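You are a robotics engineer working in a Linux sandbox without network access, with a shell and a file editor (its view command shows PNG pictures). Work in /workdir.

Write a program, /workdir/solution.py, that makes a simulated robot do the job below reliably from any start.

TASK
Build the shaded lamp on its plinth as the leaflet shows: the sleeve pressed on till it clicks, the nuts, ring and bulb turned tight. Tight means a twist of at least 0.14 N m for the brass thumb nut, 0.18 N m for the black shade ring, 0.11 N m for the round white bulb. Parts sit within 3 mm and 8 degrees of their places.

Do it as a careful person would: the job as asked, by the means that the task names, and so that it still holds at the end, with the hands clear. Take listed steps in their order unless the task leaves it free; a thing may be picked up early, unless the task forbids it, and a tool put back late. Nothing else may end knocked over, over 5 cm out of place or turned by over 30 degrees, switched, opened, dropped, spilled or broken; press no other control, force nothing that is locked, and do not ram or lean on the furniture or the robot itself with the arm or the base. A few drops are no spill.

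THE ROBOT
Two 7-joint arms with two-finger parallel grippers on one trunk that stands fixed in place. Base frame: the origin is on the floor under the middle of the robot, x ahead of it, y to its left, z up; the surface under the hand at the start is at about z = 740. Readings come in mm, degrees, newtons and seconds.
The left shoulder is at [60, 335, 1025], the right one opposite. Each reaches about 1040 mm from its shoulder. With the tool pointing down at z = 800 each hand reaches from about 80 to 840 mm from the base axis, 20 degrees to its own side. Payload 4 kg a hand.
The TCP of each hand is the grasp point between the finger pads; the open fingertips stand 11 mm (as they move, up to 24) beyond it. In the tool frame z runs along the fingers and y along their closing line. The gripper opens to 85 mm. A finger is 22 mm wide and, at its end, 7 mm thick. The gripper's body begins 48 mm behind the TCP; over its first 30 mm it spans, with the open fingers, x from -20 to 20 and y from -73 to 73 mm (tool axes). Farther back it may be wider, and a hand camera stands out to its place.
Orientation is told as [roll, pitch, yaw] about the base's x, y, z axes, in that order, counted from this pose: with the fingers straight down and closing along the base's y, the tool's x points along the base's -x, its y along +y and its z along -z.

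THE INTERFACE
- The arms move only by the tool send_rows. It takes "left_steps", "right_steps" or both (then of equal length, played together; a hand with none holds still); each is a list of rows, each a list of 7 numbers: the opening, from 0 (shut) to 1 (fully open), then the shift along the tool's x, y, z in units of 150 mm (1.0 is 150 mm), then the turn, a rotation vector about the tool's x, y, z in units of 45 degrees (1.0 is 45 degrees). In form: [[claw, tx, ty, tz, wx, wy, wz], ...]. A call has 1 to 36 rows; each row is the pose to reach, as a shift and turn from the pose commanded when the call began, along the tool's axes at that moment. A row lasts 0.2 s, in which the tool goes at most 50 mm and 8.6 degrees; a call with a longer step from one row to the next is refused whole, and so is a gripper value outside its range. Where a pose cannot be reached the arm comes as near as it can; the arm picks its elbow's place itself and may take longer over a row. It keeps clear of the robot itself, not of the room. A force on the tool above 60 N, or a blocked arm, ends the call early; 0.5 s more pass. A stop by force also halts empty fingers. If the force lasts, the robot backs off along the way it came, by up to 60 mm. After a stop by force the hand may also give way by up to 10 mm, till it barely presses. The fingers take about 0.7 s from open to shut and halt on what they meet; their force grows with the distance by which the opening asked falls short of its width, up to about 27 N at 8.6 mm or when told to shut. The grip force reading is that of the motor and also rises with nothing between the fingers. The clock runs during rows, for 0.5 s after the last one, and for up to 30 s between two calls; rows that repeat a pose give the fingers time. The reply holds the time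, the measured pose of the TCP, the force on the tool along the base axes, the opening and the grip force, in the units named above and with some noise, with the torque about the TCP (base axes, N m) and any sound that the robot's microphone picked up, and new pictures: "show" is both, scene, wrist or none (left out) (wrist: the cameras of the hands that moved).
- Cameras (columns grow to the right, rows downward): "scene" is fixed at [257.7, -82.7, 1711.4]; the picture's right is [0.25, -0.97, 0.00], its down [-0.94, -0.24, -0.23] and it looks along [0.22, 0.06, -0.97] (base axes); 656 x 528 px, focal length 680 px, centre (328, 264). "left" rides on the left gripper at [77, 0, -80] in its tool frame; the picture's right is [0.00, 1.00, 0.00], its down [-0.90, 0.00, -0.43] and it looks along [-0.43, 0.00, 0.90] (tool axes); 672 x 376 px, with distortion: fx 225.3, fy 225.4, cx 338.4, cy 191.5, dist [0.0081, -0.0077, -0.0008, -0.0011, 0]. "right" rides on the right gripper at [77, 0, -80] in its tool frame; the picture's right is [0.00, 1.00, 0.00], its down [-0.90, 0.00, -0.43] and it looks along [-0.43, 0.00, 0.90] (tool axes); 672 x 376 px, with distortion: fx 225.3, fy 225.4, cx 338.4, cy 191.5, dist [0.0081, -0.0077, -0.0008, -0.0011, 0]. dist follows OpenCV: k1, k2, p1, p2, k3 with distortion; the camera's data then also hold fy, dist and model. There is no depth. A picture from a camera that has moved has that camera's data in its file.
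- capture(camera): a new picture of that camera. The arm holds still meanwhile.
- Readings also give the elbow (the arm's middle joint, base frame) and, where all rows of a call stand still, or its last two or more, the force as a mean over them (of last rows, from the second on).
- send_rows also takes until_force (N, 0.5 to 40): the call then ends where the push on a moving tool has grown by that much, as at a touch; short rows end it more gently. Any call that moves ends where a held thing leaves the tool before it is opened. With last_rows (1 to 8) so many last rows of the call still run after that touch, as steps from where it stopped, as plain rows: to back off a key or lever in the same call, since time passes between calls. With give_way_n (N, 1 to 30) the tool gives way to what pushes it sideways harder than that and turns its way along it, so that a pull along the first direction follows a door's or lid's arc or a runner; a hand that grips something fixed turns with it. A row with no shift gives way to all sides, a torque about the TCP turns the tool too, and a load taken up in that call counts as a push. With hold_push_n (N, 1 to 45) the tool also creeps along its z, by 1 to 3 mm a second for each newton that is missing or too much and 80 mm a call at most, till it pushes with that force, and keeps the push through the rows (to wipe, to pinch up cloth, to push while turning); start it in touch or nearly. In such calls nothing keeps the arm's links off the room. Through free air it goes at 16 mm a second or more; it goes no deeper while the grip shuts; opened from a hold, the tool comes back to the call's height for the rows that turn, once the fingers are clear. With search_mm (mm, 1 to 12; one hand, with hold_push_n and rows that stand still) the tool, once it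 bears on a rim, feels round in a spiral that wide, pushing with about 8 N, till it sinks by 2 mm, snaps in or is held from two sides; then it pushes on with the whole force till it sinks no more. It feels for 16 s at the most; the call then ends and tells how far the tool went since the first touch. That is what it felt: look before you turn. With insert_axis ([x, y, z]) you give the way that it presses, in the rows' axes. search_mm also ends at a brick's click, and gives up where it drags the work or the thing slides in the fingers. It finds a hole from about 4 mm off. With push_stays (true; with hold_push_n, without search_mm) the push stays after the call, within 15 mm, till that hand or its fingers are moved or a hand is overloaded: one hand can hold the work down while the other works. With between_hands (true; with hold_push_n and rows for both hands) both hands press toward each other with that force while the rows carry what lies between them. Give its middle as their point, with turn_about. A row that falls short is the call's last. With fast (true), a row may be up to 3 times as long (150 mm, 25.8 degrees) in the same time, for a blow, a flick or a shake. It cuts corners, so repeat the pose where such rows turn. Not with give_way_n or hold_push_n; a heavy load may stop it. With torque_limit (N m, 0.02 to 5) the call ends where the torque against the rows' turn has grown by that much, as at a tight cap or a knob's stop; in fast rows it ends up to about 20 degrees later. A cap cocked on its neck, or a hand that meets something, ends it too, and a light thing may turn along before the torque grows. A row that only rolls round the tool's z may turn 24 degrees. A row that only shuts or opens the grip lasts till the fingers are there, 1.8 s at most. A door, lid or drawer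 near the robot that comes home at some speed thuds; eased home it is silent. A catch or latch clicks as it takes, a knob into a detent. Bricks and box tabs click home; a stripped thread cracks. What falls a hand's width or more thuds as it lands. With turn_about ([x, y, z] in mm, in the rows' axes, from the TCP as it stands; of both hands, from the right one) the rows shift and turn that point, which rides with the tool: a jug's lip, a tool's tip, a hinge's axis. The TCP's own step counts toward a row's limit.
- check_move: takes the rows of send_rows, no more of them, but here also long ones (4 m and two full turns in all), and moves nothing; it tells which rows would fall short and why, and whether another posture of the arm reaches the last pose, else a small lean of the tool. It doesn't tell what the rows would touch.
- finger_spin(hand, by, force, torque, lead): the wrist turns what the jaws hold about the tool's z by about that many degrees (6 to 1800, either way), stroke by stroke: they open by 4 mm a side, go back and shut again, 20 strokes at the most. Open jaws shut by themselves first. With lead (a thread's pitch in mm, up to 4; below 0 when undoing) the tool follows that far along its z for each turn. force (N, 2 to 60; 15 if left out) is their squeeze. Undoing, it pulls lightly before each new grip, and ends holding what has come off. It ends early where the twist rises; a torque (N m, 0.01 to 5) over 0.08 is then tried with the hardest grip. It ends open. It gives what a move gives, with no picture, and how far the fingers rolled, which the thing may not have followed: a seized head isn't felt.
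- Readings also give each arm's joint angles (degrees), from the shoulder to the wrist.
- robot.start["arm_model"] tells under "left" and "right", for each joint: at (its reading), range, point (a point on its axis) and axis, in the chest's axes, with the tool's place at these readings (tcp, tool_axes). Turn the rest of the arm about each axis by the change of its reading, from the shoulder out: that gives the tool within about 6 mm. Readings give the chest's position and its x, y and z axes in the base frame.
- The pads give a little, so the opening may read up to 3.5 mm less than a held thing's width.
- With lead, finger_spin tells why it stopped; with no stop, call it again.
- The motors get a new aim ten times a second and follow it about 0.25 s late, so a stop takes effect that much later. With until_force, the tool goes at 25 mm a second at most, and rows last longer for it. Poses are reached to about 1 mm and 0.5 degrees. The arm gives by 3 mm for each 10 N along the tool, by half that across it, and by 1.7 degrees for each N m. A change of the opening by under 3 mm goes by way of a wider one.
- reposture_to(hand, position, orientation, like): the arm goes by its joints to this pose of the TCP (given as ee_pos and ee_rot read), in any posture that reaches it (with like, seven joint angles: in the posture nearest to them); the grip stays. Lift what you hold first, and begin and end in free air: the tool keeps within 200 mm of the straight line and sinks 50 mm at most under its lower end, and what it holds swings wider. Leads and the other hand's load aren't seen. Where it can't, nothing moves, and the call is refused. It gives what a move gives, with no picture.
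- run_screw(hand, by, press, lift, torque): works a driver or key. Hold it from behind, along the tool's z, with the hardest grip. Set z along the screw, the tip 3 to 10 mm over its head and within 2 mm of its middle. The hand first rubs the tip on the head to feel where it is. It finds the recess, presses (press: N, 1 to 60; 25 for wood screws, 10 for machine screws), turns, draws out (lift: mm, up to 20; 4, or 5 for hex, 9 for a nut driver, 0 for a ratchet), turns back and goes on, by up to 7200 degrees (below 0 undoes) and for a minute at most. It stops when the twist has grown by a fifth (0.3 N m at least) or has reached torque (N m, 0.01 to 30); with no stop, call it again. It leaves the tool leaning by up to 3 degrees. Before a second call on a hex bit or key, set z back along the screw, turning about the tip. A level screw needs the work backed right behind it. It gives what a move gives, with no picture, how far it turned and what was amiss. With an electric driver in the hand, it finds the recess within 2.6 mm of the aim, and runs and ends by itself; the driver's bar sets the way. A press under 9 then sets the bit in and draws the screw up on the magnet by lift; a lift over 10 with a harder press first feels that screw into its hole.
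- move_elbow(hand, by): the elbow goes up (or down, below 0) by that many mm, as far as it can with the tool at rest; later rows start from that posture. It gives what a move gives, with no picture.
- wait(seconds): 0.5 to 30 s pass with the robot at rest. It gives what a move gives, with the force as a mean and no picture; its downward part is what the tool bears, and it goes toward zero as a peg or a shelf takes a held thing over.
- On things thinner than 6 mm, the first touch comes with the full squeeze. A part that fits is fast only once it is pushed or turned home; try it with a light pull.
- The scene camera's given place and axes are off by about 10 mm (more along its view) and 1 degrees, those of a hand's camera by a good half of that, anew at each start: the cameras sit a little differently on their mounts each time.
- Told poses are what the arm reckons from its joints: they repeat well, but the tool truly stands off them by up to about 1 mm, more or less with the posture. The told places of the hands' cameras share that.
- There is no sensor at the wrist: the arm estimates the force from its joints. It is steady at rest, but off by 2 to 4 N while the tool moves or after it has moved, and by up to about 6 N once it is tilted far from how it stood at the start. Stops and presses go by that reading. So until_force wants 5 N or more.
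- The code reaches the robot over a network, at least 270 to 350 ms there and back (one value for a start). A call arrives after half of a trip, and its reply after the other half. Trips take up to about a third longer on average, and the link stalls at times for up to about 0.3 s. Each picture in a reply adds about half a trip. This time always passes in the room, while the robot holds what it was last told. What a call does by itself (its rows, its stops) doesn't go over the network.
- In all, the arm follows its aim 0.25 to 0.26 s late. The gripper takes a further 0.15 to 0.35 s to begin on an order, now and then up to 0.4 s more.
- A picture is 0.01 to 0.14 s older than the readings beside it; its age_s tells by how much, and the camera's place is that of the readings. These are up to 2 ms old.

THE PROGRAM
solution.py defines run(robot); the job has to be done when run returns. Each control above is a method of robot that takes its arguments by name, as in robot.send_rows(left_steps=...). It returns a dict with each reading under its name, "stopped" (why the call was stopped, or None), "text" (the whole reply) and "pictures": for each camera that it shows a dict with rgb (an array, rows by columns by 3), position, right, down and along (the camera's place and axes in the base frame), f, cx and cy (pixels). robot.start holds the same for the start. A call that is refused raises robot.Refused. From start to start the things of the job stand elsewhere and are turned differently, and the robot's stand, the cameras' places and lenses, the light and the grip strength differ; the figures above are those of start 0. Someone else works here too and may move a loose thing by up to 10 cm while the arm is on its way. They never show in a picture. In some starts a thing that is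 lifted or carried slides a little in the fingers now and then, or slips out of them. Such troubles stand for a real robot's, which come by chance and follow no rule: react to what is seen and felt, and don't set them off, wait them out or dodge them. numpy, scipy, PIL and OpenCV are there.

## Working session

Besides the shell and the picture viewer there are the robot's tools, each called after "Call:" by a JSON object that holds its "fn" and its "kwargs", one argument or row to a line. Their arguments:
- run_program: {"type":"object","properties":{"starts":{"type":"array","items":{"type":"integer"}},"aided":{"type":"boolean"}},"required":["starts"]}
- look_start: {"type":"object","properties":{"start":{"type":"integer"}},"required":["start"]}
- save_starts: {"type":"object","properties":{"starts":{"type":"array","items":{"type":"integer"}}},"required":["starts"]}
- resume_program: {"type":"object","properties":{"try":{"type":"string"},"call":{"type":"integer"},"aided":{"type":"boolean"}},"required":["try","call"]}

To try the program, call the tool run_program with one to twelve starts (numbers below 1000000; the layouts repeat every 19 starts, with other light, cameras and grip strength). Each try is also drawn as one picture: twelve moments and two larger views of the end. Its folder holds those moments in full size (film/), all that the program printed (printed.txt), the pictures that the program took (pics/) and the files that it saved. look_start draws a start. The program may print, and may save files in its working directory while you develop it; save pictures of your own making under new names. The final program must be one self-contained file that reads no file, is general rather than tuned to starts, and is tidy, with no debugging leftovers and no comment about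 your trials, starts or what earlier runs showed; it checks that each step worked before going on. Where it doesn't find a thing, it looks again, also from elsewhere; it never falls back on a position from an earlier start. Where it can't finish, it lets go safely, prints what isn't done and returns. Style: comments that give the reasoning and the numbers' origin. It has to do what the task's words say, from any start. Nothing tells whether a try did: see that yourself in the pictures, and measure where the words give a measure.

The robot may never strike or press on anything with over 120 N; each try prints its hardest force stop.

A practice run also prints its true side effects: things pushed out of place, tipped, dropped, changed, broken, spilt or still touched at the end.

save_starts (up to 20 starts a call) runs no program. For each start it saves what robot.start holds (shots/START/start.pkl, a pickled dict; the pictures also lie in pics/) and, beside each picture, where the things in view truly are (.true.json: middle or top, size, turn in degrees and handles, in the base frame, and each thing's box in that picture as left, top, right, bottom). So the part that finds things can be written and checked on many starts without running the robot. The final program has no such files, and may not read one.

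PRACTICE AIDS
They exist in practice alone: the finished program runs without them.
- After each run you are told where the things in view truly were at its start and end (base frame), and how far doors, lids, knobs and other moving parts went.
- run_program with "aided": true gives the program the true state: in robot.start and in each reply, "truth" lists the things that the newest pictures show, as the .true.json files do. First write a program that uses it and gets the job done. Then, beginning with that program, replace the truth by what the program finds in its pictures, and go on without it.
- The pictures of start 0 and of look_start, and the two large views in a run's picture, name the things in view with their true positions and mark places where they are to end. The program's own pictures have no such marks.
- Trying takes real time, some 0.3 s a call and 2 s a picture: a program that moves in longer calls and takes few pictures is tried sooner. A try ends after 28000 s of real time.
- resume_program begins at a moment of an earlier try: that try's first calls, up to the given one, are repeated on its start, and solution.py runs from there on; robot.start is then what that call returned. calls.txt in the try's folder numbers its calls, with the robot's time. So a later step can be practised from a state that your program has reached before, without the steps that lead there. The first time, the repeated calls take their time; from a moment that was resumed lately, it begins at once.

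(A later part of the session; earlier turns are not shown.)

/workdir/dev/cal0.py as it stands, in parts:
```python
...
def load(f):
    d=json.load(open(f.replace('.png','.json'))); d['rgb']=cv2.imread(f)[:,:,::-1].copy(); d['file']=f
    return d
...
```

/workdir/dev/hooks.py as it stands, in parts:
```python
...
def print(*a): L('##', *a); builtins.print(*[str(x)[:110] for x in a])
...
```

Call:
{"fn": "resume_program", "kwargs": {
  "try": "018_start114",
  "call": 328,
  "aided": true
}}

```text
start 114: the program ran to its end; ended at 781 s after 86 calls; force stops 0; side effects: none; picture: runs/022_start114/film.png
truly, at the start (base frame, mm): porcelain lamp holder middle [600.0, 183.0, 759.0], turned -74.0 degrees; contact insert middle [500.0, 200.0, 761.0], turned -132.0 degrees; enamel lamp shade middle [581.0, -222.0, 763.0], turned -104.0 degrees; brass thumb nut middle [374.0, 177.0, 746.0], turned 19.0 degrees; brass thumb nut middle [477.0, -153.0, 758.0], turned -45.0 degrees; black holder sleeve middle [431.0, 95.0, 772.0], turned -157.0 degrees; black shade ring middle [440.0, -29.0, 758.0], turned 110.0 degrees; round white bulb middle [462.0, -290.0, 791.0], turned -141.0 degrees; orange pin keeper middle [535.0, -363.0, 758.0], turned -90.0 degrees; flat mains blade middle [545.0, -421.0, 766.0], turned -90.0 degrees; green circuit board middle [465.0, -425.0, 766.0], turned -90.0 degrees; lamp plinth middle [575.0, -40.0, 769.0], turned -90.0 degrees; shaded lamp work board middle [525.0, -40.0, 757.0], turned -90.0 degrees; flat mains blade middle [545.0, -459.0, 766.0], turned -90.0 degrees; shaded lamp leaflet middle [781.0, -57.0, 873.0], turned -87.0 degrees; night light back shell middle [541.0, -555.0, 783.0], turned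 -90.0 degrees
truly, at the end (base frame, mm): porcelain lamp holder middle [575.0, -40.0, 781.0], turned -91.0 degrees; contact insert middle [575.0, -39.0, 789.0], turned -136.0 degrees; enamel lamp shade middle [574.0, -40.0, 816.0], turned -86.0 degrees; black holder sleeve middle [575.0, -40.0, 808.0], turned 164.0 degrees; black shade ring middle [575.0, -40.0, 813.0], turned 61.0 degrees; round white bulb middle [462.0, -290.0, 791.0], turned -141.0 degrees; lamp plinth middle [575.0, -40.0, 769.0], turned -91.0 degrees; shaded lamp work board middle [525.0, -40.0, 757.0], turned -90.0 degrees; shaded lamp leaflet middle [781.0, -57.0, 873.0], turned -87.0 degrees; green circuit board middle [465.0, -425.0, 766.0], turned -90.0 degrees; flat mains blade middle [545.0, -421.0, 766.0], turned -90.0 degrees; flat mains blade middle [545.0, -459.0, 766.0], turned -90.0 degrees; orange pin keeper middle [535.0, -363.0, 758.0], turned -90.0 degrees; black panda ear middle [424.0, -605.0, 763.0], turned -90.0 degrees; night light back shell middle [541.0, -555.0, 783.0], turned -90.0 degrees; night light work board middle [500.0, -555.0, 759.0], turned -90.0 degrees
```

```bash
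cd /workdir && cat runs/022_start114/log.txt | grep -v ' off \|pic left' | sed 's/ j \[\]//' | cut -c1-190 
```

```text
 651/   1    1 L 2  [576.1, -39.3, 839.2] [0.1, -0.3, 150.2] F [0.7, 0.1, -0.7] Tz 0.16 w 63.6 0.0 j [58, 65, 61, 58, -53, 82, 21]  
 653/   3    2 L 1  [575.9, -39.6, 839.7] [0.1, -0.2, 150.1] F [0.3, 0.1, -0.7] Tz 0.01 w 62.9 0.0 j [58, 65, 61, 58, -53, 82, 21]  
 656/   5    3 L 6  [575.7, -39.5, 839.8] [-0.3, -0.1, -82.5] F [-0.3, 0.4, 0.2] Tz 0.06 w 62.9 0.1 j [61, 71, 78, 59, -68, 90, -102]  
 658/   7    4 L 1  [575.8, -39.6, 839.8] [-0.2, -0.1, -82.6] F [-0.3, 0.9, 0.0] Tz 0.06 w 56.0 7.2 j [61, 71, 78, 59, -68, 90, -101]  
 658/   7 STROKE 265 53
 662/  18    5 L 12  [575.4, -39.6, 838.3] [0.1, 0.1, 12.3] F [-0.7, 0.5, 0.2] Tz 0.05 w 56.0 7.7 j [17, 64, -51, 56, 46, 77, 109]  
 662/  18 RESULT held False
 662/  20    truth [('sleeve', [576.0, -39.0, 808.0], -142.0, 0), ('ring', [576.0, -39.0, 819.0], -138.0, 0), ('plinth', [576.0, -39.0, 769.0], -90.0, 0)]
 664/  22    7 L 1  [575.6, -39.7, 838.5] [0.1, 0.1, 12.5] F [0.3, 0.4, 0.4] Tz -0.03 w 62.4 0.0 j [17, 64, -51, 56, 46, 77, 109]  
 668/  25    8 L 10  [575.8, -40.1, 838.2] [0.0, -0.2, -132.8] F [0.6, 0.6, -0.4] Tz 0.16 w 62.4 0.1 j [55, 62, 52, 59, -45, 78, -59]  
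 669/  27    9 L 1  [575.6, -39.9, 838.1] [-0.1, -0.2, -132.9] F [0.6, 0.1, -0.5] Tz 0.18 w 55.6 7.6 j [55, 62, 52, 59, -45, 78, -59]  
 669/  27 STROKE 265 53
 674/  38    10 L 12  [575.4, -39.3, 836.3] [0.1, 0.1, -37.9] F [0.6, 1.4, -0.4] Tz 0.06 w 55.6 8.0 j [13, 73, -74, 56, 67, 87, 152]  
 674/  38 RESULT held False
 674/  40    truth [('sleeve', [575.0, -39.0, 808.0], -142.0, 0), ('ring', [575.0, -39.0, 817.0], -43.0, 0), ('plinth', [575.0, -39.0, 769.0], -90.0, 0)]
 676/  43    12 L 1  [575.4, -39.3, 836.4] [0.0, 0.1, -37.8] F [1.2, 2.2, -0.3] Tz 0.0 w 62.4 0.1 j [13, 73, -74, 56, 67, 87, 152]  
 681/  46    13 L 11  [575.3, -39.1, 835.4] [-0.2, -0.1, -139.9] F [-0.5, 1.6, -0.7] Tz 0.05 w 62.4 0.1 j [57, 63, 57, 59, -49, 79, -50]  
 682/  48    14 L 1  [575.4, -39.5, 835.9] [-0.2, -0.1, -140.1] F [0.5, 1.1, -0.1] Tz 0.02 w 55.6 5.4 j [57, 63, 56, 59, -49, 79, -50]  
 682/  48 STROKE 265 53
 687/  60    15 L 12  [575.7, -39.4, 834.3] [-0.2, 0.1, -45.6] F [-0.7, -0.1, -1.1] Tz 0.1 w 55.2 8.0 j [13, 74, -76, 56, 68, 88, 159]  
 687/  60 RESULT held False
 687/  62    truth [('sleeve', [575.0, -39.0, 808.0], -143.0, 0), ('ring', [575.0, -39.0, 815.0], 53.0, 0), ('plinth', [575.0, -39.0, 769.0], -91.0, 0)]
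 689/  66    17 L 1  [575.7, -39.4, 834.4] [-0.2, 0.1, -45.5] F [-0.4, 0.0, -0.6] Tz 0.1 w 62.0 0.0 j [13, 74, -76, 56, 68, 88, 159]  
 694/  70    18 L 12  [576.1, -39.5, 834.4] [0.0, -0.3, -140.1] F [1.0, 1.4, -1.0] Tz 0.0 w 62.0 0.0 j [55, 62, 52, 59, -45, 77, -52]  
 695/  73    19 L 1  [575.9, -39.6, 834.0] [0.0, -0.3, -140.3] F [0.8, 1.2, -0.9] Tz 0.06 w 54.5 3.7 j [55, 62, 52, 59, -45, 77, -51]  
 695/  73 STROKE 265 53
 700/  89    20 L 12  [575.4, -39.4, 833.0] [0.0, 0.0, -45.3] F [-1.2, 0.9, 1.1] Tz 0.13 w 54.0 2.7 j [13, 74, -76, 56, 68, 88, 158]  
 700/  89 RESULT held False
 700/  91    truth [('sleeve', [575.0, -39.0, 808.0], -143.0, 0), ('ring', [575.0, -39.0, 813.0], 150.0, 0), ('plinth', [575.0, -40.0, 769.0], -91.0, 0)]
 702/  95    22 L 1  [575.2, -39.3, 831.7] [0.0, 0.0, -45.3] F [0.2, 0.4, -0.2] Tz -0.03 w 62.0 0.0 j [13, 74, -76, 57, 68, 88, 158]  
 705/  98    23 L 9  [575.9, -39.3, 832.1] [0.0, -0.2, 153.2] F [-1.1, -0.7, 0.5] Tz 0.18 w 62.0 0.1 j [59, 66, 65, 59, -57, 83, 20]  
 707/ 100    24 L 1  [575.6, -40.0, 832.0] [0.2, -0.1, 153.1] F [-0.2, -2.1, 0.4] Tz 0.09 w 56.0 7.5 j [59, 66, 65, 59, -57, 83, 20]  
 707/ 100 STROKE 100 53
 710/ 107    25 L 5  [575.7, -40.2, 832.3] [0.3, 0.1, 53.2] F [1.5, 2.2, 1.5] Tz -0.08 w 54.5 3.2 j [34, 56, -3, 57, 2, 68, 90]  ['heard: pop']
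 710/ 107 RESULT POP False
 710/ 109    truth [('sleeve', [575.0, -40.0, 809.0], 165.0, 1), ('ring', [575.0, -40.0, 814.0], 67.0, 1), ('plinth', [575.0, -40.0, 769.0], -91.0, 0)]
 710/ 109 RESNAP
 712/ 112    27 L 1  [575.2, -40.4, 831.8] [0.3, 0.1, 53.2] F [0.7, 0.8, -0.5] Tz 0.24 w 62.4 0.1 j [34, 56, -3, 57, 2, 67, 90]  
 714/ 115    28 L 1  [575.2, -40.5, 832.1] [0.3, 0.1, 53.2] F [0.7, 0.5, 1.5] Tz 0.15 w 54.5 26.2 j [34, 56, -3, 57, 2, 67, 90]  
 715/ 119    29 L 4  [575.1, -39.9, 843.7] [0.3, 0.1, 53.2] F [0.3, 0.8, -1.4] Tz 0.08 w 54.5 27.1 j [34, 55, -3, 57, 2, 69, 90]  
 718/ 123    30 L 7 f10 [575.0, -40.1, 832.2] [0.3, 0.1, 53.2] F [-0.5, 0.9, 2.4] Tz 0.06 w 54.5 26.3 j [34, 56, -3, 58, 3, 67, 90]  
 720/ 128    31 L 6 f18 [575.2, -40.3, 831.2] [0.3, 0.1, 53.2] F [-2.6, 2.2, 9.9] Tz 0.08 w 54.5 26.5 j [34, 56, -3, 57, 3, 67, 90]  ['heard: snap']
 722/ 132    32 L 1  [575.1, -40.2, 831.2] [0.3, 0.1, 53.2] F [-0.2, 1.0, 0.3] Tz 0.12 w 62.4 0.2 j [34, 56, -3, 58, 3, 67, 90]  
 723/ 133    33 L 1  [575.1, -40.2, 831.2] [0.3, 0.1, 53.2] F [-0.2, 1.0, 0.4] Tz 0.1 w 62.4 0.1 j [34, 56, -3, 58, 3, 67, 90]  
 723/ 133 clicked True
 724/ 134    34 L 1  [575.1, -40.2, 831.2] [0.3, 0.1, 53.2] F [0.1, 1.1, 0.3] Tz 0.08 w 62.4 0.0 j [34, 56, -3, 58, 3, 67, 90]  
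 726/ 136    35 L 4  [575.0, -40.8, 831.4] [0.3, -0.2, 142.8] F [-0.9, 0.8, -0.7] Tz 0.18 w 62.4 0.1 j [58, 65, 61, 59, -54, 81, 29]  
 727/ 137    36 L 1  [576.0, -39.6, 831.9] [0.0, 0.2, 142.8] F [-0.1, 0.0, -0.7] Tz 0.01 w 62.4 0.0 j [58, 65, 61, 60, -54, 80, 29]  
 729/ 139    37 L 1  [575.7, -40.4, 832.3] [0.1, 0.3, 142.8] F [-0.1, -0.1, -0.8] Tz -0.03 w 54.5 6.9 j [58, 65, 61, 60, -54, 80, 29]  
 729/ 139 STROKE 3 52
 730/ 142    38 L 1  [575.6, -40.3, 832.3] [0.1, 0.2, 140.5] F [0.0, 0.3, -1.3] Tz 0.51 w 54.5 8.1 j [58, 65, 60, 60, -53, 80, 31]  
 730/ 142 RESULT held False
 731/ 144    39 L 1  [575.5, -40.2, 832.2] [0.1, 0.2, 137.5] F [-0.5, 0.6, -1.6] Tz 0.41 w 54.7 9.2 j [58, 64, 60, 60, -52, 80, 34]  
 731/ 146    truth [('ring', [575.0, -40.0, 813.0], 66.0, 0), ('plinth', [575.0, -40.0, 769.0], -91.0, 0)]
 732/ 149    41 L 1  [575.5, -40.3, 832.1] [0.0, 0.2, 134.3] F [-0.5, 0.4, -1.7] Tz 0.48 w 55.2 10.2 j [58, 64, 59, 60, -52, 79, 37]  
 732/ 150    truth [('ring', [575.0, -40.0, 813.0], 66.0, 0), ('plinth', [575.0, -40.0, 769.0], -91.0, 0)]
 734/ 153    43 L 1  [575.4, -40.2, 832.0] [0.0, 0.2, 131.5] F [-0.3, 0.8, -1.3] Tz 0.45 w 55.6 11.0 j [58, 64, 59, 60, -51, 79, 40]  
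 734/ 155    truth [('ring', [575.0, -40.0, 813.0], 65.0, 0), ('plinth', [575.0, -40.0, 769.0], -91.0, 0)]
 735/ 157    45 L 1  [575.6, -40.4, 832.0] [0.0, 0.2, 128.2] F [-2.0, 1.4, -0.3] Tz 0.31 w 56.0 11.4 j [57, 64, 58, 60, -51, 79, 43]  
 735/ 159    truth [('ring', [575.0, -40.0, 813.0], 65.0, 0), ('plinth', [575.0, -40.0, 769.0], -91.0, 0)]
 737/ 162    47 L 1  [575.6, -40.3, 832.0] [0.0, 0.3, 125.1] F [-0.3, -0.7, 0.0] Tz 0.43 w 56.0 12.1 j [57, 64, 57, 60, -50, 79, 46]  
 737/ 163    truth [('ring', [575.0, -40.0, 813.0], 65.0, 0), ('plinth', [575.0, -40.0, 769.0], -91.0, 0)]
 739/ 166    49 L 1  [576.0, -40.4, 831.9] [0.0, 0.3, 124.7] F [0.6, 1.9, 0.4] Tz -0.05 w 62.4 0.0 j [57, 64, 57, 60, -50, 79, 46]  
 740/ 167    50 L 2  [575.4, -39.8, 831.4] [0.1, 0.1, 170.9] F [-0.1, 1.1, 0.3] Tz 0.05 w 62.4 0.1 j [60, 67, 67, 60, -58, 83, 3]  
 742/ 169    51 L 1  [575.5, -40.0, 831.5] [0.1, 0.1, 170.8] F [-0.2, 0.4, 0.1] Tz 0.18 w 54.5 10.7 j [59, 67, 66, 60, -58, 83, 3]  
 742/ 169 STROKE 3 51
 743/ 172    52 L 1  [575.7, -40.0, 831.5] [0.2, 0.2, 168.5] F [-0.3, 0.1, 0.9] Tz 0.52 w 54.5 10.4 j [59, 67, 66, 60, -58, 83, 5]  
 743/ 172 RESULT held False
 744/ 175    53 L 1  [575.5, -40.0, 831.4] [0.2, 0.1, 165.5] F [-0.2, 0.6, -0.5] Tz 0.7 w 54.7 12.3 j [59, 66, 65, 60, -58, 82, 8]  
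 744/ 176    truth [('ring', [575.0, -40.0, 813.0], 64.0, 0), ('plinth', [575.0, -40.0, 769.0], -91.0, 0)]
 746/ 179    55 L 1  [575.4, -40.0, 831.3] [0.2, 0.1, 162.2] F [-0.3, 0.6, 0.3] Tz 0.59 w 55.2 13.3 j [59, 66, 65, 60, -57, 82, 11]  
 746/ 181    truth [('ring', [575.0, -40.0, 813.0], 64.0, 0), ('plinth', [575.0, -40.0, 769.0], -91.0, 0)]
 747/ 183    57 L 1  [575.3, -40.0, 831.3] [0.2, 0.1, 159.5] F [0.3, 0.8, -0.4] Tz 0.58 w 55.6 13.7 j [59, 66, 64, 60, -56, 82, 14]  
 747/ 185    truth [('ring', [575.0, -40.0, 813.0], 64.0, 0), ('plinth', [575.0, -40.0, 769.0], -91.0, 0)]
 749/ 189    59 L 1  [575.2, -40.0, 831.4] [0.2, 0.0, 156.2] F [-2.0, 1.4, 0.3] Tz 0.32 w 56.0 14.0 j [59, 66, 64, 60, -56, 82, 16]  
 749/ 191    truth [('ring', [575.0, -40.0, 813.0], 64.0, 0), ('plinth', [575.0, -40.0, 769.0], -91.0, 0)]
 752/ 195    61 L 1  [575.9, -39.2, 832.5] [0.3, 0.2, 152.7] F [0.4, -0.6, 3.0] Tz -0.01 w 56.0 14.2 j [59, 66, 64, 60, -56, 82, 20]  ['heard: pop']
 752/ 197    truth [('ring', [575.0, -39.0, 814.0], 63.0, 1), ('plinth', [575.0, -40.0, 769.0], -91.0, 0)]
 752/ 197 RESNAP
 754/ 200    63 L 1  [576.0, -39.6, 832.1] [0.4, 0.2, 152.6] F [0.7, 1.5, -1.3] Tz 0.09 w 64.4 0.0 j [59, 66, 64, 60, -56, 82, 20]  
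 756/ 203    64 L 1  [576.0, -39.7, 832.4] [0.4, 0.2, 152.6] F [1.0, 1.2, -1.3] Tz 0.09 w 56.0 25.9 j [59, 66, 64, 60, -56, 82, 20]  
 758/ 206    65 L 4  [576.0, -39.9, 843.9] [0.4, 0.2, 152.6] F [-0.5, 0.5, -2.8] Tz -0.04 w 56.0 26.8 j [59, 65, 64, 59, -56, 83, 20]  
 760/ 210    66 L 7 f10 [576.0, -40.0, 832.4] [0.4, 0.2, 152.6] F [-0.6, 1.0, 0.9] Tz 0.25 w 56.0 26.7 j [59, 66, 64, 60, -56, 82, 20]  
 762/ 215    67 L 6 f18 [576.0, -40.2, 831.0] [0.5, 0.3, 152.6] F [-2.3, 0.6, 9.2] Tz 0.14 w 56.0 26.7 j [59, 66, 63, 60, -56, 81, 20]  ['heard: snap']
 764/ 219    68 L 1  [576.0, -40.3, 831.0] [0.4, 0.3, 152.6] F [-0.3, 0.5, -0.9] Tz 0.18 w 64.0 0.1 j [59, 66, 63, 60, -56, 81, 20]  
 765/ 220    69 L 1  [576.2, -39.2, 832.7] [0.1, 0.1, 152.7] F [0.2, 0.8, -0.2] Tz 0.01 w 64.0 0.0 j [59, 66, 63, 60, -56, 82, 20]  
 765/ 220 clicked True
 767/ 221    70 L 1  [576.0, -39.3, 832.2] [0.0, 0.0, 152.6] F [0.8, 0.8, 0.0] Tz -0.05 w 61.6 0.1 j [59, 66, 63, 60, -56, 82, 20]  
 768/ 222    71 L 1  [576.3, -39.5, 832.3] [-0.1, 0.1, 172.8] F [-0.3, 0.8, 0.6] Tz 0.08 w 62.0 0.1 j [60, 68, 68, 60, -60, 84, 1]  
 769/ 223    72 L 1  [576.0, -39.5, 832.2] [-0.1, 0.1, 172.6] F [-0.5, 0.7, -0.1] Tz 0.05 w 62.0 0.0 j [60, 68, 68, 60, -60, 84, 1]  
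 771/ 225    73 L 1  [575.8, -40.1, 831.6] [-0.1, 0.0, 172.5] F [-0.5, 0.8, 0.3] Tz 0.09 w 55.2 16.2 j [60, 68, 68, 60, -60, 84, 1]  
 771/ 225 STROKE 3 50
 772/ 228    74 L 1  [575.7, -40.1, 831.7] [-0.3, 0.0, 169.6] F [-0.2, 0.7, 0.5] Tz 0.14 w 54.7 15.1 j [60, 68, 68, 59, -59, 84, 4]  
 772/ 228 RESULT held False
 773/ 231    75 L 1  [575.7, -40.1, 831.7] [-0.4, 0.0, 167.3] F [0.4, 0.2, -1.1] Tz 0.52 w 54.0 13.3 j [60, 67, 67, 59, -58, 84, 6]  
 773/ 232    truth [('ring', [575.0, -40.0, 813.0], 62.0, 0), ('plinth', [575.0, -40.0, 769.0], -91.0, 0)]
 774/ 236    77 L 1  [575.5, -40.1, 831.7] [-0.4, 0.0, 164.5] F [-1.9, 0.8, 0.0] Tz 0.64 w 54.5 14.3 j [60, 67, 66, 59, -58, 83, 9]  
 774/ 238    truth [('ring', [575.0, -40.0, 813.0], 62.0, 0), ('plinth', [575.0, -40.0, 769.0], -91.0, 0)]
 776/ 241    79 L 1  [575.6, -40.1, 831.6] [-0.3, 0.1, 161.5] F [-0.5, 0.7, 0.2] Tz 0.54 w 55.2 15.5 j [59, 67, 66, 59, -58, 83, 12]  
 776/ 243    truth [('ring', [575.0, -40.0, 813.0], 61.0, 0), ('plinth', [575.0, -40.0, 769.0], -91.0, 0)]
 777/ 246    81 L 1  [575.6, -40.2, 831.5] [-0.3, 0.1, 158.4] F [-0.6, 0.6, -0.3] Tz 0.64 w 55.6 16.2 j [59, 67, 65, 60, -57, 82, 14]  
 777/ 248    truth [('ring', [575.0, -40.0, 813.0], 61.0, 0), ('plinth', [575.0, -40.0, 769.0], -91.0, 0)]
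 779/ 251    83 L 1  [575.5, -40.2, 831.5] [-0.3, 0.1, 155.5] F [0.3, -0.1, -0.9] Tz 0.73 w 55.6 17.7 j [59, 66, 65, 60, -56, 82, 17]  
 779/ 253    truth [('ring', [575.0, -40.0, 813.0], 61.0, 0), ('plinth', [575.0, -40.0, 769.0], -91.0, 0)]
 781/ 256    85 L 1  [575.5, -40.2, 831.6] [-0.3, 0.1, 154.3] F [0.3, 0.6, -0.2] Tz 0.18 w 62.9 0.0 j [59, 66, 65, 60, -56, 82, 18]  
 781/ 257    truth [('sleeve', [575.0, -40.0, 808.0], 164.0, 0), ('ring', [575.0, -40.0, 813.0], 61.0, 0), ('plinth', [575.0, -40.0, 769.0], -91.0, 0)]
 781/ 257 aim error median [0.2  0.29 0.36]
```

```bash
cd /workdir
grep -n "survey\|reposture" runs/018_start114/log.txt | cut -c1-260 | head; echo; grep -n "reposture" runs/018_start1*/log.txt | cut -c1-260; python3 - <<'E'
import pickle,numpy as np,glob
for s in range(19):
    d=pickle.load(open(f'shots/{s}/start.pkl','rb'))
    print(s, np.round(d['left_joint angles']).astype(int).tolist(), np.round(d['right_joint angles']).astype(int).tolist())
print([(j['range']) for j in d['arm_model']['left']['joints']] if 'joints' in d['arm_model']['left'] else d['arm_model']['left'])
E
```

```text
1:   0/   0  > survey
2:   2/   2    1 L reposture_to  [399.9, 260.3, 1060.4] [-0.1, 8.0, 25.1] F [1.5, 0.7, -0.7] Tz 0.01 w 85.3 0.0 j7 139.6  
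4:   5/   5    3 R reposture_to  [399.9, -259.6, 1060.1] [-0.1, 7.9, -25.2] F [2.0, 0.6, 0.2] Tz -0.27 w 85.3 0.1 j7 139.2  
48:  51/  97  < survey board [524.5, -40.4, 740.0] foot [ 1.433e+02 -3.000e-02] mounts [[-0.7, -0.7, -2.9, -0.1, -0.5, 0.1], [1.7, -1.8, -3.5, -0.5, -0.2, 0.2]] plinth [574.8, -40.1, 752.4]

runs/018_start114/log.txt:2:   2/   2    1 L reposture_to  [399.9, 260.3, 1060.4] [-0.1, 8.0, 25.1] F [1.5, 0.7, -0.7] Tz 0.01 w 85.3 0.0 j7 139.6  
runs/018_start114/log.txt:4:   5/   5    3 R reposture_to  [399.9, -259.6, 1060.1] [-0.1, 7.9, -25.2] F [2.0, 0.6, 0.2] Tz -0.27 w 85.3 0.1 j7 139.2  
runs/018_start115/log.txt:2:   2/   2    1 L reposture_to  [400.1, 260.6, 1059.9] [-0.2, 7.9, 24.9] F [1.6, 0.8, -0.5] Tz -0.03 w 85.1 0.1 j7 140.1  
runs/018_start115/log.txt:4:   4/   4    3 R reposture_to  [399.6, -260.6, 1060.3] [0.1, 8.0, -25.1] F [0.3, 0.1, 1.9] Tz -0.13 w 85.1 0.0 j7 139.5  
runs/018_start120/log.txt:2:  16/  11    1 L reposture_to  [400.1, 260.1, 1059.6] [0.1, 8.0, 25.1] F [-1.0, 1.2, 2.1] Tz -0.09 w 85.2 0.1 j7 140.0  
runs/018_start120/log.txt:4:  19/  16    3 R reposture_to  [399.7, -260.3, 1060.3] [-0.2, 7.8, -25.0] F [2.1, 0.9, 0.1] Tz 0.05 w 85.2 0.0 j7 139.6  
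runs/018_start128/log.txt:2:   2/   2    1 L reposture_to  [400.1, 260.4, 1060.4] [-0.2, 7.8, 25.1] F [1.8, -2.8, -1.0] Tz -0.05 w 85.2 0.0 j7 139.8  
runs/018_start128/log.txt:4:   4/   4    3 R reposture_to  [399.6, -260.4, 1060.0] [0.3, 7.9, -25.0] F [0.6, -0.5, -0.6] Tz -0.12 w 85.2 0.0 j7 139.9  
0 [-2, 22, -44, 84, 15, 80, 138] [-25, 30, -57, 90, 26, 74, 145]
1 [0, 33, -38, 77, 20, 76, 142] [-26, 19, -63, 87, 16, 85, 142]
2 [41, 19, -4, 86, 1, 75, 135] [118, -37, 77, 91, 36, 97, 141]
3 [-40, 37, -89, 80, 37, 97, 136] [17, 26, -24, 82, 11, 74, 137]
4 [24, 28, 57, 81, -23, 84, -148] [43, 16, 0, 79, 0, 86, 137]
5 [-1, 31, -39, 75, 19, 80, 144] [-35, 33, -72, 90, 32, 80, 140]
6 [-28, 31, -63, 88, 28, 79, 143] [-1, 33, -41, 75, 22, 79, 141]
7 [-22, 10, -46, 90, 7, 84, 156] [-1, 19, -38, 86, 12, 79, 142]
8 [-4, 34, -46, 76, 24, 80, 139] [-33, 35, -71, 91, 34, 78, 138]
9 [-17, 24, -41, 89, 16, 73, 153] [-1, 20, -40, 82, 13, 83, 141]
10 [-10, 28, -40, 85, 18, 74, 148] [-12, 31, -47, 85, 23, 74, 143]
11 [6, 30, 46, 75, -21, 84, -142] [44, 20, -1, 86, 0, 74, 135]
12 [-13, 22, -36, 85, 13, 77, 156] [2, 34, -37, 76, 20, 77, 141]
13 [-48, 32, -83, 90, 32, 86, 144] [-8, 28, -41, 78, 18, 81, 147]
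14 [-1, 12, -28, 85, 6, 85, 153] [-26, 32, -62, 86, 28, 79, 142]
15 [14, 21, -24, 79, 8, 82, 143] [-33, 33, -68, 92, 32, 76, 141]
16 [-13, 19, -31, 88, 10, 75, 161] [-15, 29, -50, 78, 22, 83, 146]
17 [6, 19, -32, 77, 10, 87, 144] [-21, 18, -59, 85, 16, 86, 142]
18 [-4, 30, -39, 77, 18, 80, 146] [-35, 33, -72, 89, 31, 82, 141]
{'at': [-4.35, 29.48, -38.96, 77.14, 18.32, 79.72, 145.82], 'range': [[-175.0, 175.0], [-126.0, 126.0], [-175.0, 175.0], [2.0, 145.0], [-175.0, 175.0], [-117.0, 117.0], [-175.0, 175.0]], 'point': [[60.0, 330.0, -128.4], [59.6, 335.4, 0.0], [162.3, 349.6, 183.1], [262.5, 352.2, 368.3], [429.0, 231.7, 332.9], [515.1, 173.0, 313.9], [514.8, 172.9, 146.4]], 'axis': [[0.0, 0.0, -1.0], [-0.0758, 0.9971, 0.0], [0.4907, 0.0373, 0.8705], [0.4869, 0.8168, -0.3094], [0.8137, -0.5529, -0.1792], [0.562, 0.8271, -0.0003], [-0.0007, 0.0001, -1.0]], 'slides': [False, False, False, False, False, False, False], 'tcp': [514.7, 172.9, 4.4], 'tool_axes': [[-1.0, 0.0002, 0.0007], [0.0002, 1.0, 0.0001], [-0.0007, 0.0001, -1.0]]}
```

```bash
cd /workdir && grep -n "^ *[0-9]* *\(reposture\|[0-9]* *reposture\)" runs/018_start120/calls.txt | head -3; head -8 runs/018_start120/calls.txt | cut -c1-400; echo; head -12 runs/018_start120/log.txt | cut -c1-220; for r in 015 016 017; do grep -h reposture runs/${r}_start*/log.txt | cut -c1-200; done | head -50
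```

```text
1 16.4 s reposture_to
2 16.7 s capture
3 18.9 s reposture_to
4 19.3 s capture
5 22.5 s send_rows
6 24.4 s send_rows
7 24.7 s capture
8 26.6 s send_rows

   0/   0  > survey
  16/  11    1 L reposture_to  [400.1, 260.1, 1059.6] [0.1, 8.0, 25.1] F [-1.0, 1.2, 2.1] Tz -0.09 w 85.2 0.1 j7 140.0  
  16/  12    pic left
  19/  16    3 R reposture_to  [399.7, -260.3, 1060.3] [-0.2, 7.8, -25.0] F [2.1, 0.9, 0.1] Tz 0.05 w 85.2 0.0 j7 139.6  
  19/  17    pic right
  19/  18  > look_round
  22/  21    5 R 6  [380.2, -440.3, 1058.6] [0.1, 0.5, -70.2] F [1.6, 2.3, 1.1] Tz -0.02 w 85.2 0.1 j7 127.3  
  24/  23    6 L 4  [435.4, 124.4, 989.4] [-0.1, 5.2, 20.0] F [-2.6, 0.2, 0.7] Tz -0.14 w 85.2 0.0 j7 120.9  
  24/  24    pic left
  27/  25    8 L 4  [505.0, 21.8, 895.6] [18.0, 0.3, 20.0] F [-1.8, 0.1, 0.4] Tz -0.02 w 85.2 0.2 j7 107.6  
  27/  27    pic left
  29/  29    10 L 6  [485.8, 237.0, 912.6] [-0.1, -8.1, 19.7] F [-2.8, -0.1, 2.7] Tz -0.23 w 85.2 0.1 j7 123.0  
   2/   2    1 L reposture_to  [399.9, 260.3, 1060.4] [-0.1, 8.0, 25.1] F [1.5, 0.7, -0.7] Tz 0.01 w 85.3 0.0 j7 139.6  
   5/   6    3 R reposture_to  [399.9, -259.6, 1060.1] [-0.1, 7.9, -25.2] F [2.0, 0.6, 0.2] Tz -0.27 w 85.3 0.1 j7 139.2  
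   3/   2    1 L reposture_to  [400.2, 260.6, 1060.3] [-0.2, 8.2, 25.0] F [-1.0, -1.3, 0.7] Tz -0.16 w 85.0 0.0 j7 140.5  
  18/  16    3 R reposture_to  [400.3, -260.0, 1059.8] [-0.2, 7.8, -25.3] F [1.6, -0.7, -0.7] Tz -0.11 w 85.0 0.0 j7 139.6  
  15/  11    1 L reposture_to  [400.3, 260.1, 1060.0] [0.2, 7.9, 24.9] F [-0.4, 0.0, 0.8] Tz 0.13 w 85.2 0.1 j7 139.9  
  19/  17    3 R reposture_to  [399.6, -260.2, 1060.3] [0.1, 7.9, -24.9] F [0.2, -0.8, -1.3] Tz 0.04 w 85.2 0.0 j7 140.0  
   2/   2    1 L reposture_to  [399.5, 259.4, 1060.2] [0.1, 8.2, 25.0] F [0.0, 0.1, -1.4] Tz 0.06 w 85.2 0.0 j7 139.5  
   5/   6    3 R reposture_to  [399.5, -260.1, 1059.6] [0.1, 8.0, -24.9] F [-0.1, 0.1, 0.0] Tz 0.07 w 85.2 0.1 j7 140.0  
   2/   2    1 L reposture_to  [400.3, 260.6, 1060.5] [0.0, 8.0, 25.2] F [-2.0, 0.5, -0.1] Tz -0.01 w 85.1 0.1 j7 139.5  
   6/   6    3 R reposture_to  [399.9, -260.0, 1060.3] [-0.1, 7.9, -25.2] F [0.8, -0.6, 0.1] Tz -0.04 w 85.1 0.1 j7 139.4  
   2/   2    1 L reposture_to  [399.3, 260.3, 1059.9] [0.1, 8.1, 24.9] F [3.6, 0.0, -0.5] Tz -0.01 w 85.2 0.0 j7 138.9  
   4/   5    3 R reposture_to  [400.1, -260.1, 1060.2] [0.0, 7.9, -25.2] F [1.0, -1.1, 1.6] Tz 0.06 w 85.2 0.0 j7 139.4  
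  16/  13    1 L reposture_to  [400.1, 260.1, 1059.6] [0.1, 8.0, 25.1] F [-1.0, 1.2, 2.1] Tz -0.09 w 85.2 0.1 j7 140.0  
  19/  17    3 R reposture_to  [399.8, -260.1, 1060.1] [0.0, 8.0, -25.0] F [1.7, 1.0, 0.2] Tz 0.04 w 85.2 0.0 j7 139.8  
   2/   1    1 L reposture_to  [400.3, 260.1, 1059.8] [-0.1, 8.0, 24.7] F [0.4, -0.9, -0.5] Tz 0.07 w 85.0 0.0 j7 140.0  
   4/   4    3 R reposture_to  [400.0, -260.3, 1060.3] [0.0, 8.0, -24.8] F [0.7, -0.2, -0.7] Tz -0.11 w 85.0 0.1 j7 139.9  
   2/   2    1 L reposture_to  [399.7, 260.8, 1061.0] [-0.1, 7.9, 24.9] F [2.2, -1.2, 0.0] Tz -0.32 w 85.1 0.0 j7 140.1  
   5/   5    3 R reposture_to  [399.9, -260.2, 1060.5] [0.1, 8.0, -24.9] F [-0.7, 1.6, -0.5] Tz -0.1 w 85.1 0.1 j7 139.8  
   2/   2    1 L reposture_to  [400.0, 260.3, 1060.8] [0.0, 8.2, 25.1] F [0.0, 1.5, 0.5] Tz 0.07 w 85.2 0.0 j7 139.6  
   4/   5    3 R reposture_to  [399.7, -260.2, 1060.0] [0.0, 7.9, -24.9] F [-1.9, 1.0, -0.7] Tz -0.05 w 85.2 0.1 j7 139.8  
   2/   2    1 L reposture_to  [399.7, 260.1, 1059.9] [0.1, 8.1, 25.2] F [-1.3, -1.5, -0.7] Tz 0.12 w 85.1 0.0 j7 138.9  
   5/   5    3 R reposture_to  [399.9, -260.2, 1060.1] [0.2, 7.9, -25.0] F [2.3, -1.8, -0.8] Tz -0.02 w 85.1 0.1 j7 139.9  
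   2/   2    1 L reposture_to  [400.1, 260.6, 1059.9] [-0.2, 7.9, 24.9] F [1.6, 0.8, -0.5] Tz -0.03 w 85.1 0.1 j7 140.1  
   4/   5    3 R reposture_to  [399.9, -260.6, 1060.0] [0.1, 8.0, -25.1] F [0.4, 0.1, 1.8] Tz -0.1 w 85.1 0.0 j7 139.8  
   2/   2    1 L reposture_to  [400.2, 259.9, 1060.5] [0.2, 8.2, 25.1] F [0.2, 0.2, 0.0] Tz -0.08 w 85.1 0.0 j7 139.3  
   5/   5    3 R reposture_to  [400.1, -260.2, 1060.4] [0.1, 8.0, -24.9] F [1.3, -0.3, 0.5] Tz -0.08 w 85.1 0.1 j7 140.0  
  16/  11    1 L reposture_to  [399.9, 260.1, 1060.3] [0.3, 8.1, 25.2] F [-0.5, -0.7, -1.5] Tz 0.12 w 85.3 0.0 j7 140.0  
  19/  15    3 R reposture_to  [399.5, -260.5, 1060.3] [-0.2, 7.8, -24.9] F [0.0, -0.6, 1.2] Tz 0.12 w 85.3 0.0 j7 139.8  
   2/   2    1 L reposture_to  [400.1, 260.4, 1060.4] [-0.2, 7.8, 25.1] F [1.8, -2.8, -1.0] Tz -0.05 w 85.2 0.0 j7 139.8  
   4/   5    3 R reposture_to  [400.2, -260.5, 1060.2] [0.0, 7.9, -24.8] F [0.5, -0.3, -0.8] Tz -0.05 w 85.2 0.0 j7 139.8  
   2/   2    1 L reposture_to  [400.0, 260.1, 1060.4] [0.2, 8.0, 24.8] F [1.2, -0.9, 0.0] Tz -0.13 w 85.1 0.1 j7 139.8  
   6/   6    3 R reposture_to  [399.3, -260.2, 1060.1] [-0.1, 7.8, -25.0] F [-0.5, 1.9, 1.8] Tz 0.03 w 85.1 0.0 j7 139.5  
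   2/   2    1 L reposture_to  [400.3, 259.8, 1060.2] [0.2, 7.9, 24.9] F [0.8, 1.2, -0.1] Tz -0.17 w 85.0 0.1 j7 139.6  
   4/   5    3 R reposture_to  [399.3, -259.5, 1060.5] [0.0, 7.9, -25.0] F [-1.7, 0.4, -1.0] Tz 0.02 w 85.0 0.1 j7 138.4  
   2/   2    1 L reposture_to  [399.8, 260.3, 1060.4] [-0.1, 7.9, 25.0] F [-0.6, -3.1, 0.5] Tz -0.03 w 85.2 0.0 j7 139.7  
   5/   5    3 R reposture_to  [399.6, -260.3, 1059.8] [0.0, 8.0, -25.1] F [-0.7, -0.2, -0.4] Tz 0.02 w 85.2 0.1 j7 139.6  
   2/   2    1 L reposture_to  [399.9, 260.4, 1059.9] [0.1, 8.0, 25.0] F [-0.1, -0.8, -0.9] Tz 0.03 w 85.2 0.0 j7 139.7  
   5/   6    3 R reposture_to  [399.5, -259.8, 1059.8] [-0.1, 7.9, -24.8] F [-0.3, 0.5, -2.1] Tz 0.05 w 85.2 0.0 j7 139.6  
```

```bash
cd /workdir && grep -n "fell short\|out of reach\|check" runs/018_start120/log.txt | cut -c1-230 | head -20; grep -n " L " runs/018_start120/log.txt | awk '{for(i=1;i<=NF;i++) if($i=="j7") j=$(i+1); print $1,$2,$3,$4,$5,$6,$7,$8,$9,$10,$11,$12,$13, "j7", j}' | head -90 | cut -c1-130
```

```text
358: 558/ 883  ! put_on the left arm fell short
359: 558/ 883 ## Trying the sleeve again: the left arm fell short
495: 696/1058    356 L 13  [475.1, 61.4, 839.9] [0.1, 0.1, 93.3] F [-2.5, 0.1, 4.6] Tz -0.11 w 54.0 4.2 j7 175.7  ['left hand out of reach, approached as far as the arm can: row 8 (row 8: joint 6, 7 at its end (1 is at the shoulde
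502: 707/1078    361 L 13  [474.7, 61.9, 837.1] [-0.3, 0.1, 93.1] F [0.6, 0.6, 4.5] Tz -0.23 w 54.4 4.8 j7 175.5  ['left hand out of reach, approached as far as the arm can: row 7 (row 7: joint 7 at its end (1 is at the shoulder);
508: 719/1098    366 L 13  [473.8, 61.6, 836.1] [-0.2, -0.1, 93.0] F [2.5, -2.1, 2.6] Tz -0.21 w 54.4 4.0 j7 175.5  ['left hand out of reach, approached as far as the arm can: row 7 (row 7: joint 6, 7 at its end (1 is at the shoul
515: 731/1123    371 L 13  [473.2, 61.6, 835.0] [-0.2, 0.3, 92.9] F [-1.1, 0.6, 2.8] Tz -0.17 w 54.4 3.1 j7 175.4 stopped in row 7 (left hand): the held thing left the tool ['left hand out of reach, approached as far as the arm ca
524: 737/1131    376 L 4  [459.8, 61.5, 875.2] [0.1, 0.3, 90.0] F [-1.4, 1.0, 1.5] Tz -0.1 w 60.0 0.1 j7 175.6  ['left hand out of reach, approached as far as the arm can: row 2 (row 2: joint 6, 7 at its end (1 is at the shoulder)
527: 738/1134    378 L 1  [461.2, 61.7, 875.9] [-0.5, 0.1, 90.5] F [-1.1, 1.1, 2.1] Tz -0.03 w 60.0 0.0 j7 175.1  ['left hand out of reach, approached as far as the arm can: row 1 (row 1: joint 6, 7 at its end (1 is at the shoulde
529: 738/1134  ! inspect the left arm fell short
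530: 738/1134 ## Stopped: the left arm fell short. Not done: shade ring, bulb
2: 16/ 11 1 L reposture_to [400.1, 260.1, 1059.6] [0.1, 8.0, 25.1] F j7 140.0
8: 24/ 23 6 L 4 [435.4, 124.4, 989.4] [-0.1, 5.2, 20.0] F j7 120.9
10: 27/ 25 8 L 4 [505.0, 21.8, 895.6] [18.0, 0.3, 20.0] F j7 107.6
12: 29/ 29 10 L 6 [485.8, 237.0, 912.6] [-0.1, -8.1, 19.7] F j7 123.0
14: 32/ 32 12 L 4 [365.0, 273.9, 889.4] [-0.2, 7.8, 40.0] F j7 123.8
16: 34/ 35 14 L 7 [427.4, 291.3, 911.9] [0.0, 0.2, 95.1] F j7 71.1
18: 38/ 39 16 L 9 [345.2, 229.3, 922.0] [-0.2, -4.8, 160.1] F j7 -2.5
20: 40/ 42 18 L 5 [350.5, 112.5, 919.0] [9.7, -5.1, -170.2] F j7 -31.5
23: 45/ 48 20 L 16 [379.8, 440.8, 1059.8] [0.0, 0.2, 70.2] F j7 129.2
326: 526/ 839 242 L 1 [379.9, 440.0, 1059.6] [0.2, 0.0, 70.1] F j7 129.0
327: 528/ 841 243 L 7 [394.7, 305.4, 852.0] [0.1, -0.2, 74.7] F j7 96.5
329: 530/ 844 245 L 4 [521.0, 271.6, 851.1] [0.2, -0.1, 74.7] F j7 93.5
331: 532/ 846 247 L 2 [457.5, 288.5, 852.7] [-0.2, -0.1, 74.8] F j7 95.1
336: 535/ 850 250 L 1 [457.3, 287.8, 852.3] [0.1, 0.1, 75.1] F j7 95.0
337: 538/ 852 251 L 14 f9 [457.4, 288.3, 797.2] [0.2, 0.2, 75.1] j7 93.8
338: 540/ 855 252 L 1 [457.4, 288.3, 797.7] [0.1, 0.1, 75.1] F j7 93.8
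340: 544/ 860 253 L 12 [417.4, 94.6, 861.6] [-0.3, 0.1, 59.0] F j7 80.9
342: 546/ 864 255 L 6 [529.4, 28.1, 861.4] [-0.3, 0.1, 59.1] F j7 82.3
344: 548/ 868 257 L 3 [473.0, 61.7, 862.0] [-0.2, 0.1, 59.5] F j7 81.4
350: 550/ 871 259 L 1 [473.6, 61.2, 853.4] [-0.2, 0.1, 59.5] F j7 81.3
351: 553/ 875 260 L 9 f6 [474.5, 60.7, 839.4] [-0.2, 0.1, 59.5] j7 81.0
353: 555/ 879 261 L 6 f18 [474.7, 61.1, 838.4] [-0.1, 0.1, 59.6] j7 81.0
355: 557/ 882 262 L 1 [474.6, 61.2, 838.4] [-0.1, 0.1, 59.6] F j7 81.0
356: 558/ 883 263 L 3 [474.4, 60.9, 866.4] [-0.2, 0.1, 59.0] F j7 81.7
361: 559/ 884 264 L 1 [473.7, 61.1, 877.0] [-0.2, 0.1, 59.1] F j7 81.8
365: 561/ 886 266 L 1 [473.5, 61.1, 876.6] [-0.1, 0.1, 59.1] F j7 81.8
366: 562/ 887 267 L 2 [418.5, 94.5, 888.5] [-0.3, 0.1, 59.6] F j7 80.8
368: 564/ 889 269 L 4 [531.3, 28.8, 887.6] [0.1, 0.1, 59.6] F j7 82.1
370: 566/ 892 271 L 2 [474.4, 61.2, 887.5] [-0.3, 0.1, 59.5] F j7 81.6
375: 569/ 896 274 L 1 [473.7, 60.8, 888.6] [-0.1, 0.1, 60.1] F j7 81.1
376: 573/ 898 275 L 14 f9 [474.2, 60.6, 832.9] [-0.1, 0.1, 60.0] j7 80.1
377: 575/ 901 276 L 1 [474.3, 60.5, 833.4] [-0.2, 0.1, 60.0] F j7 80.1
379: 577/ 905 277 L 6 [529.9, 26.5, 860.8] [0.0, 0.1, 59.6] F j7 81.6
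381: 580/ 911 279 L 6 [418.2, 94.1, 862.2] [-0.1, 0.2, 59.6] F j7 80.3
383: 582/ 916 281 L 3 [473.1, 60.2, 860.4] [0.1, 0.1, 59.6] F j7 80.7
389: 584/ 921 283 L 1 [473.7, 60.5, 847.6] [-0.2, 0.1, 59.1] F j7 80.8
390: 586/ 924 284 L 9 f6 [474.4, 60.7, 844.4] [-0.2, 0.2, 59.1] j7 80.9
391: 587/ 926 285 L 1 [473.6, 60.5, 844.5] [-0.2, 0.2, 59.1] F j7 80.8
392: 588/ 927 286 L 3 [473.6, 60.5, 879.5] [-0.3, 0.2, 59.1] F j7 81.3
394: 590/ 928 287 L 1 [473.5, 60.4, 879.9] [-0.2, 0.2, 59.1] F j7 81.2
395: 591/ 929 288 L 2 [417.9, 92.8, 882.9] [-0.2, 0.2, 60.1] F j7 79.6
397: 594/ 932 290 L 4 [530.3, 27.8, 881.8] [0.4, 0.0, 60.1] F j7 80.9
399: 596/ 934 292 L 2 [474.3, 60.4, 883.2] [0.1, -0.1, 60.1] F j7 80.4
408: 599/ 938 295 L 1 [474.4, 60.2, 882.8] [0.2, -0.1, 60.1] F j7 80.4
409: 602/ 941 296 L 9 [386.4, -16.2, 815.9] [-49.2, -0.1, 60.0] F j7 51.9
411: 605/ 944 298 L 4 [372.6, -145.3, 833.1] [-49.1, -0.2, 60.0] F j7 81.5
413: 607/ 946 300 L 2 [379.7, -79.9, 816.1] [-49.2, 0.0, 59.9] F j7 74.0
418: 609/ 949 303 L 1 [380.0, -81.6, 816.1] [-49.2, -0.1, 59.9] F j7 74.2
419: 613/ 952 304 L 14 f9 [416.9, -101.7, 780.0] [-48.8, 0.3, 60.0] j7 72.0
420: 614/ 954 305 L 1 [416.7, -101.6, 779.9] [-48.8, 0.3, 59.9] F j7 72.0
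422: 622/ 962 306 L 20 [375.9, 1.7, 872.2] [-49.7, 1.6, 150.8] F j7 114.9
424: 624/ 966 308 L 6 [505.8, 4.1, 872.5] [-49.7, 1.5, 150.8] F j7 130.3
426: 626/ 969 310 L 3 [440.4, 1.8, 873.1] [-49.7, 1.7, 150.8] F j7 122.0
432: 628/ 972 312 L 1 [442.4, 2.2, 860.0] [-47.6, 1.0, 150.8] F j7 122.2
433: 632/ 977 313 L 15 f6 [442.0, 2.4, 832.7] [-47.9, 0.9, 150.8] j7 120.3
434: 633/ 980 314 L 1 [441.9, 2.3, 831.4] [-47.9, 0.9, 150.8] F j7 120.1
435: 635/ 981 315 L 3 [428.4, -20.6, 855.1] [-47.9, 1.0, 150.8] F j7 122.1
437: 637/ 983 316 L 1 [428.6, -20.3, 854.7] [-47.9, 0.9, 150.9] F j7 122.1
438: 639/ 985 317 L 6 [442.7, 5.6, 881.6] [0.2, -0.1, 150.1] F j7 146.2
440: 641/ 988 319 L 4 [507.3, 117.9, 881.4] [0.4, -0.2, 150.2] F j7 156.1
442: 643/ 990 321 L 2 [475.1, 61.9, 881.0] [0.0, -0.2, 150.2] F j7 148.0
451: 646/ 994 324 L 1 [475.3, 61.4, 881.3] [0.0, -0.2, 150.1] F j7 148.2
452: 648/ 996 325 L 6 [387.9, 149.8, 832.9] [0.0, -0.1, 149.7] F j7 143.2
454: 650/ 999 327 L 4 [322.4, 36.8, 831.9] [-0.2, -0.1, 149.8] F j7 125.4
456: 652/1001 329 L 2 [354.7, 93.2, 832.7] [0.2, 0.0, 149.7] F [-0.9, j7 134.4
461: 655/1005 332 L 1 [354.7, 92.1, 833.7] [0.0, 0.0, 149.7] F [-2.3, j7 134.3
462: 659/1008 333 L 14 f9 [354.7, 93.2, 778.7] [0.0, -0.1, 149.7] F j7 128.4
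463: 661/1011 334 L 1 [354.7, 93.2, 778.9] [0.0, -0.1, 149.7] F [-0.6, j7 128.3
465: 664/1015 335 L 12 [490.2, 124.3, 872.8] [0.1, 1.7, 166.1] F [-0.7, j7 139.6
467: 667/1019 337 L 6 [458.4, -2.1, 872.6] [-0.1, 1.9, 166.1] F [0.4, j7 126.9
469: 668/1021 339 L 3 [473.9, 61.4, 873.4] [-0.3, 1.6, 166.0] F [-1.9, j7 133.0
475: 670/1024 341 L 1 [474.0, 61.9, 858.3] [-0.4, 1.5, 166.0] F [0.0, j7 132.0
476: 673/1027 342 L 8 f6 [475.0, 62.1, 844.9] [-0.4, 1.5, 166.1] F j7 131.2
477: 674/1029 343 L 1 [475.0, 62.1, 845.1] [-0.4, 1.6, 166.1] F [0.2, j7 131.2
478: 676/1031 344 L 3 [473.3, 62.0, 880.6] [-0.4, 1.6, 166.0] F [0.3, j7 133.5
480: 677/1032 345 L 2 [491.7, 124.0, 874.5] [0.1, -0.2, 165.0] F [-1.0, j7 141.7
482: 679/1034 347 L 4 [458.0, -1.7, 874.8] [-0.2, -0.2, 165.0] F [-0.9, j7 130.1
484: 681/1037 349 L 2 [475.4, 61.2, 876.2] [0.3, 0.2, 165.0] F [-2.1, j7 135.2
490: 684/1040 351 L 1 [475.1, 62.0, 863.9] [0.2, 0.1, 165.0] F [-2.4, j7 134.5
491: 686/1041 352 L 8 f9 [475.4, 61.2, 841.0] [0.2, 0.1, 165.0] F j7 133.8
492: 688/1042 353 L 1 [475.2, 61.3, 840.8] [-0.1, -0.1, 165.0] F [-1.4, j7 133.7
493: 690/1044 354 L 5 [474.9, 61.3, 840.9] [0.0, -0.2, -89.8] F [-0.5, j7 48.6
494: 691/1046 355 L 1 [474.8, 61.3, 840.7] [0.0, -0.1, -90.1] F [-1.7, j7 48.8
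495: 696/1058 356 L 13 [475.1, 61.4, 839.9] [0.1, 0.1, 93.3] F [-2.5, j7 175.7
497: 697/1061 357 L 1 [475.2, 61.1, 837.9] [0.1, 0.1, 93.7] F [-1.3, j7 175.2
499: 700/1063 358 L 7 [475.3, 62.4, 838.5] [0.1, -0.3, -118.4] F [-1.7, j7 55.7
500: 701/1064 359 L 1 [475.1, 62.2, 837.7] [0.0, -0.3, -118.7] F [-1.2, j7 55.9
501: 703/1066 360 L 1 [475.3, 61.1, 837.9] [0.0, -0.3, -118.8] F [-3.0, j7 55.9
502: 707/1078 361 L 13 [474.7, 61.9, 837.1] [-0.3, 0.1, 93.1] F [0.6, j7 175.5
504: 709/1080 362 L 1 [473.7, 61.9, 836.2] [-0.3, 0.1, 93.1] F [-1.7, j7 175.3
```

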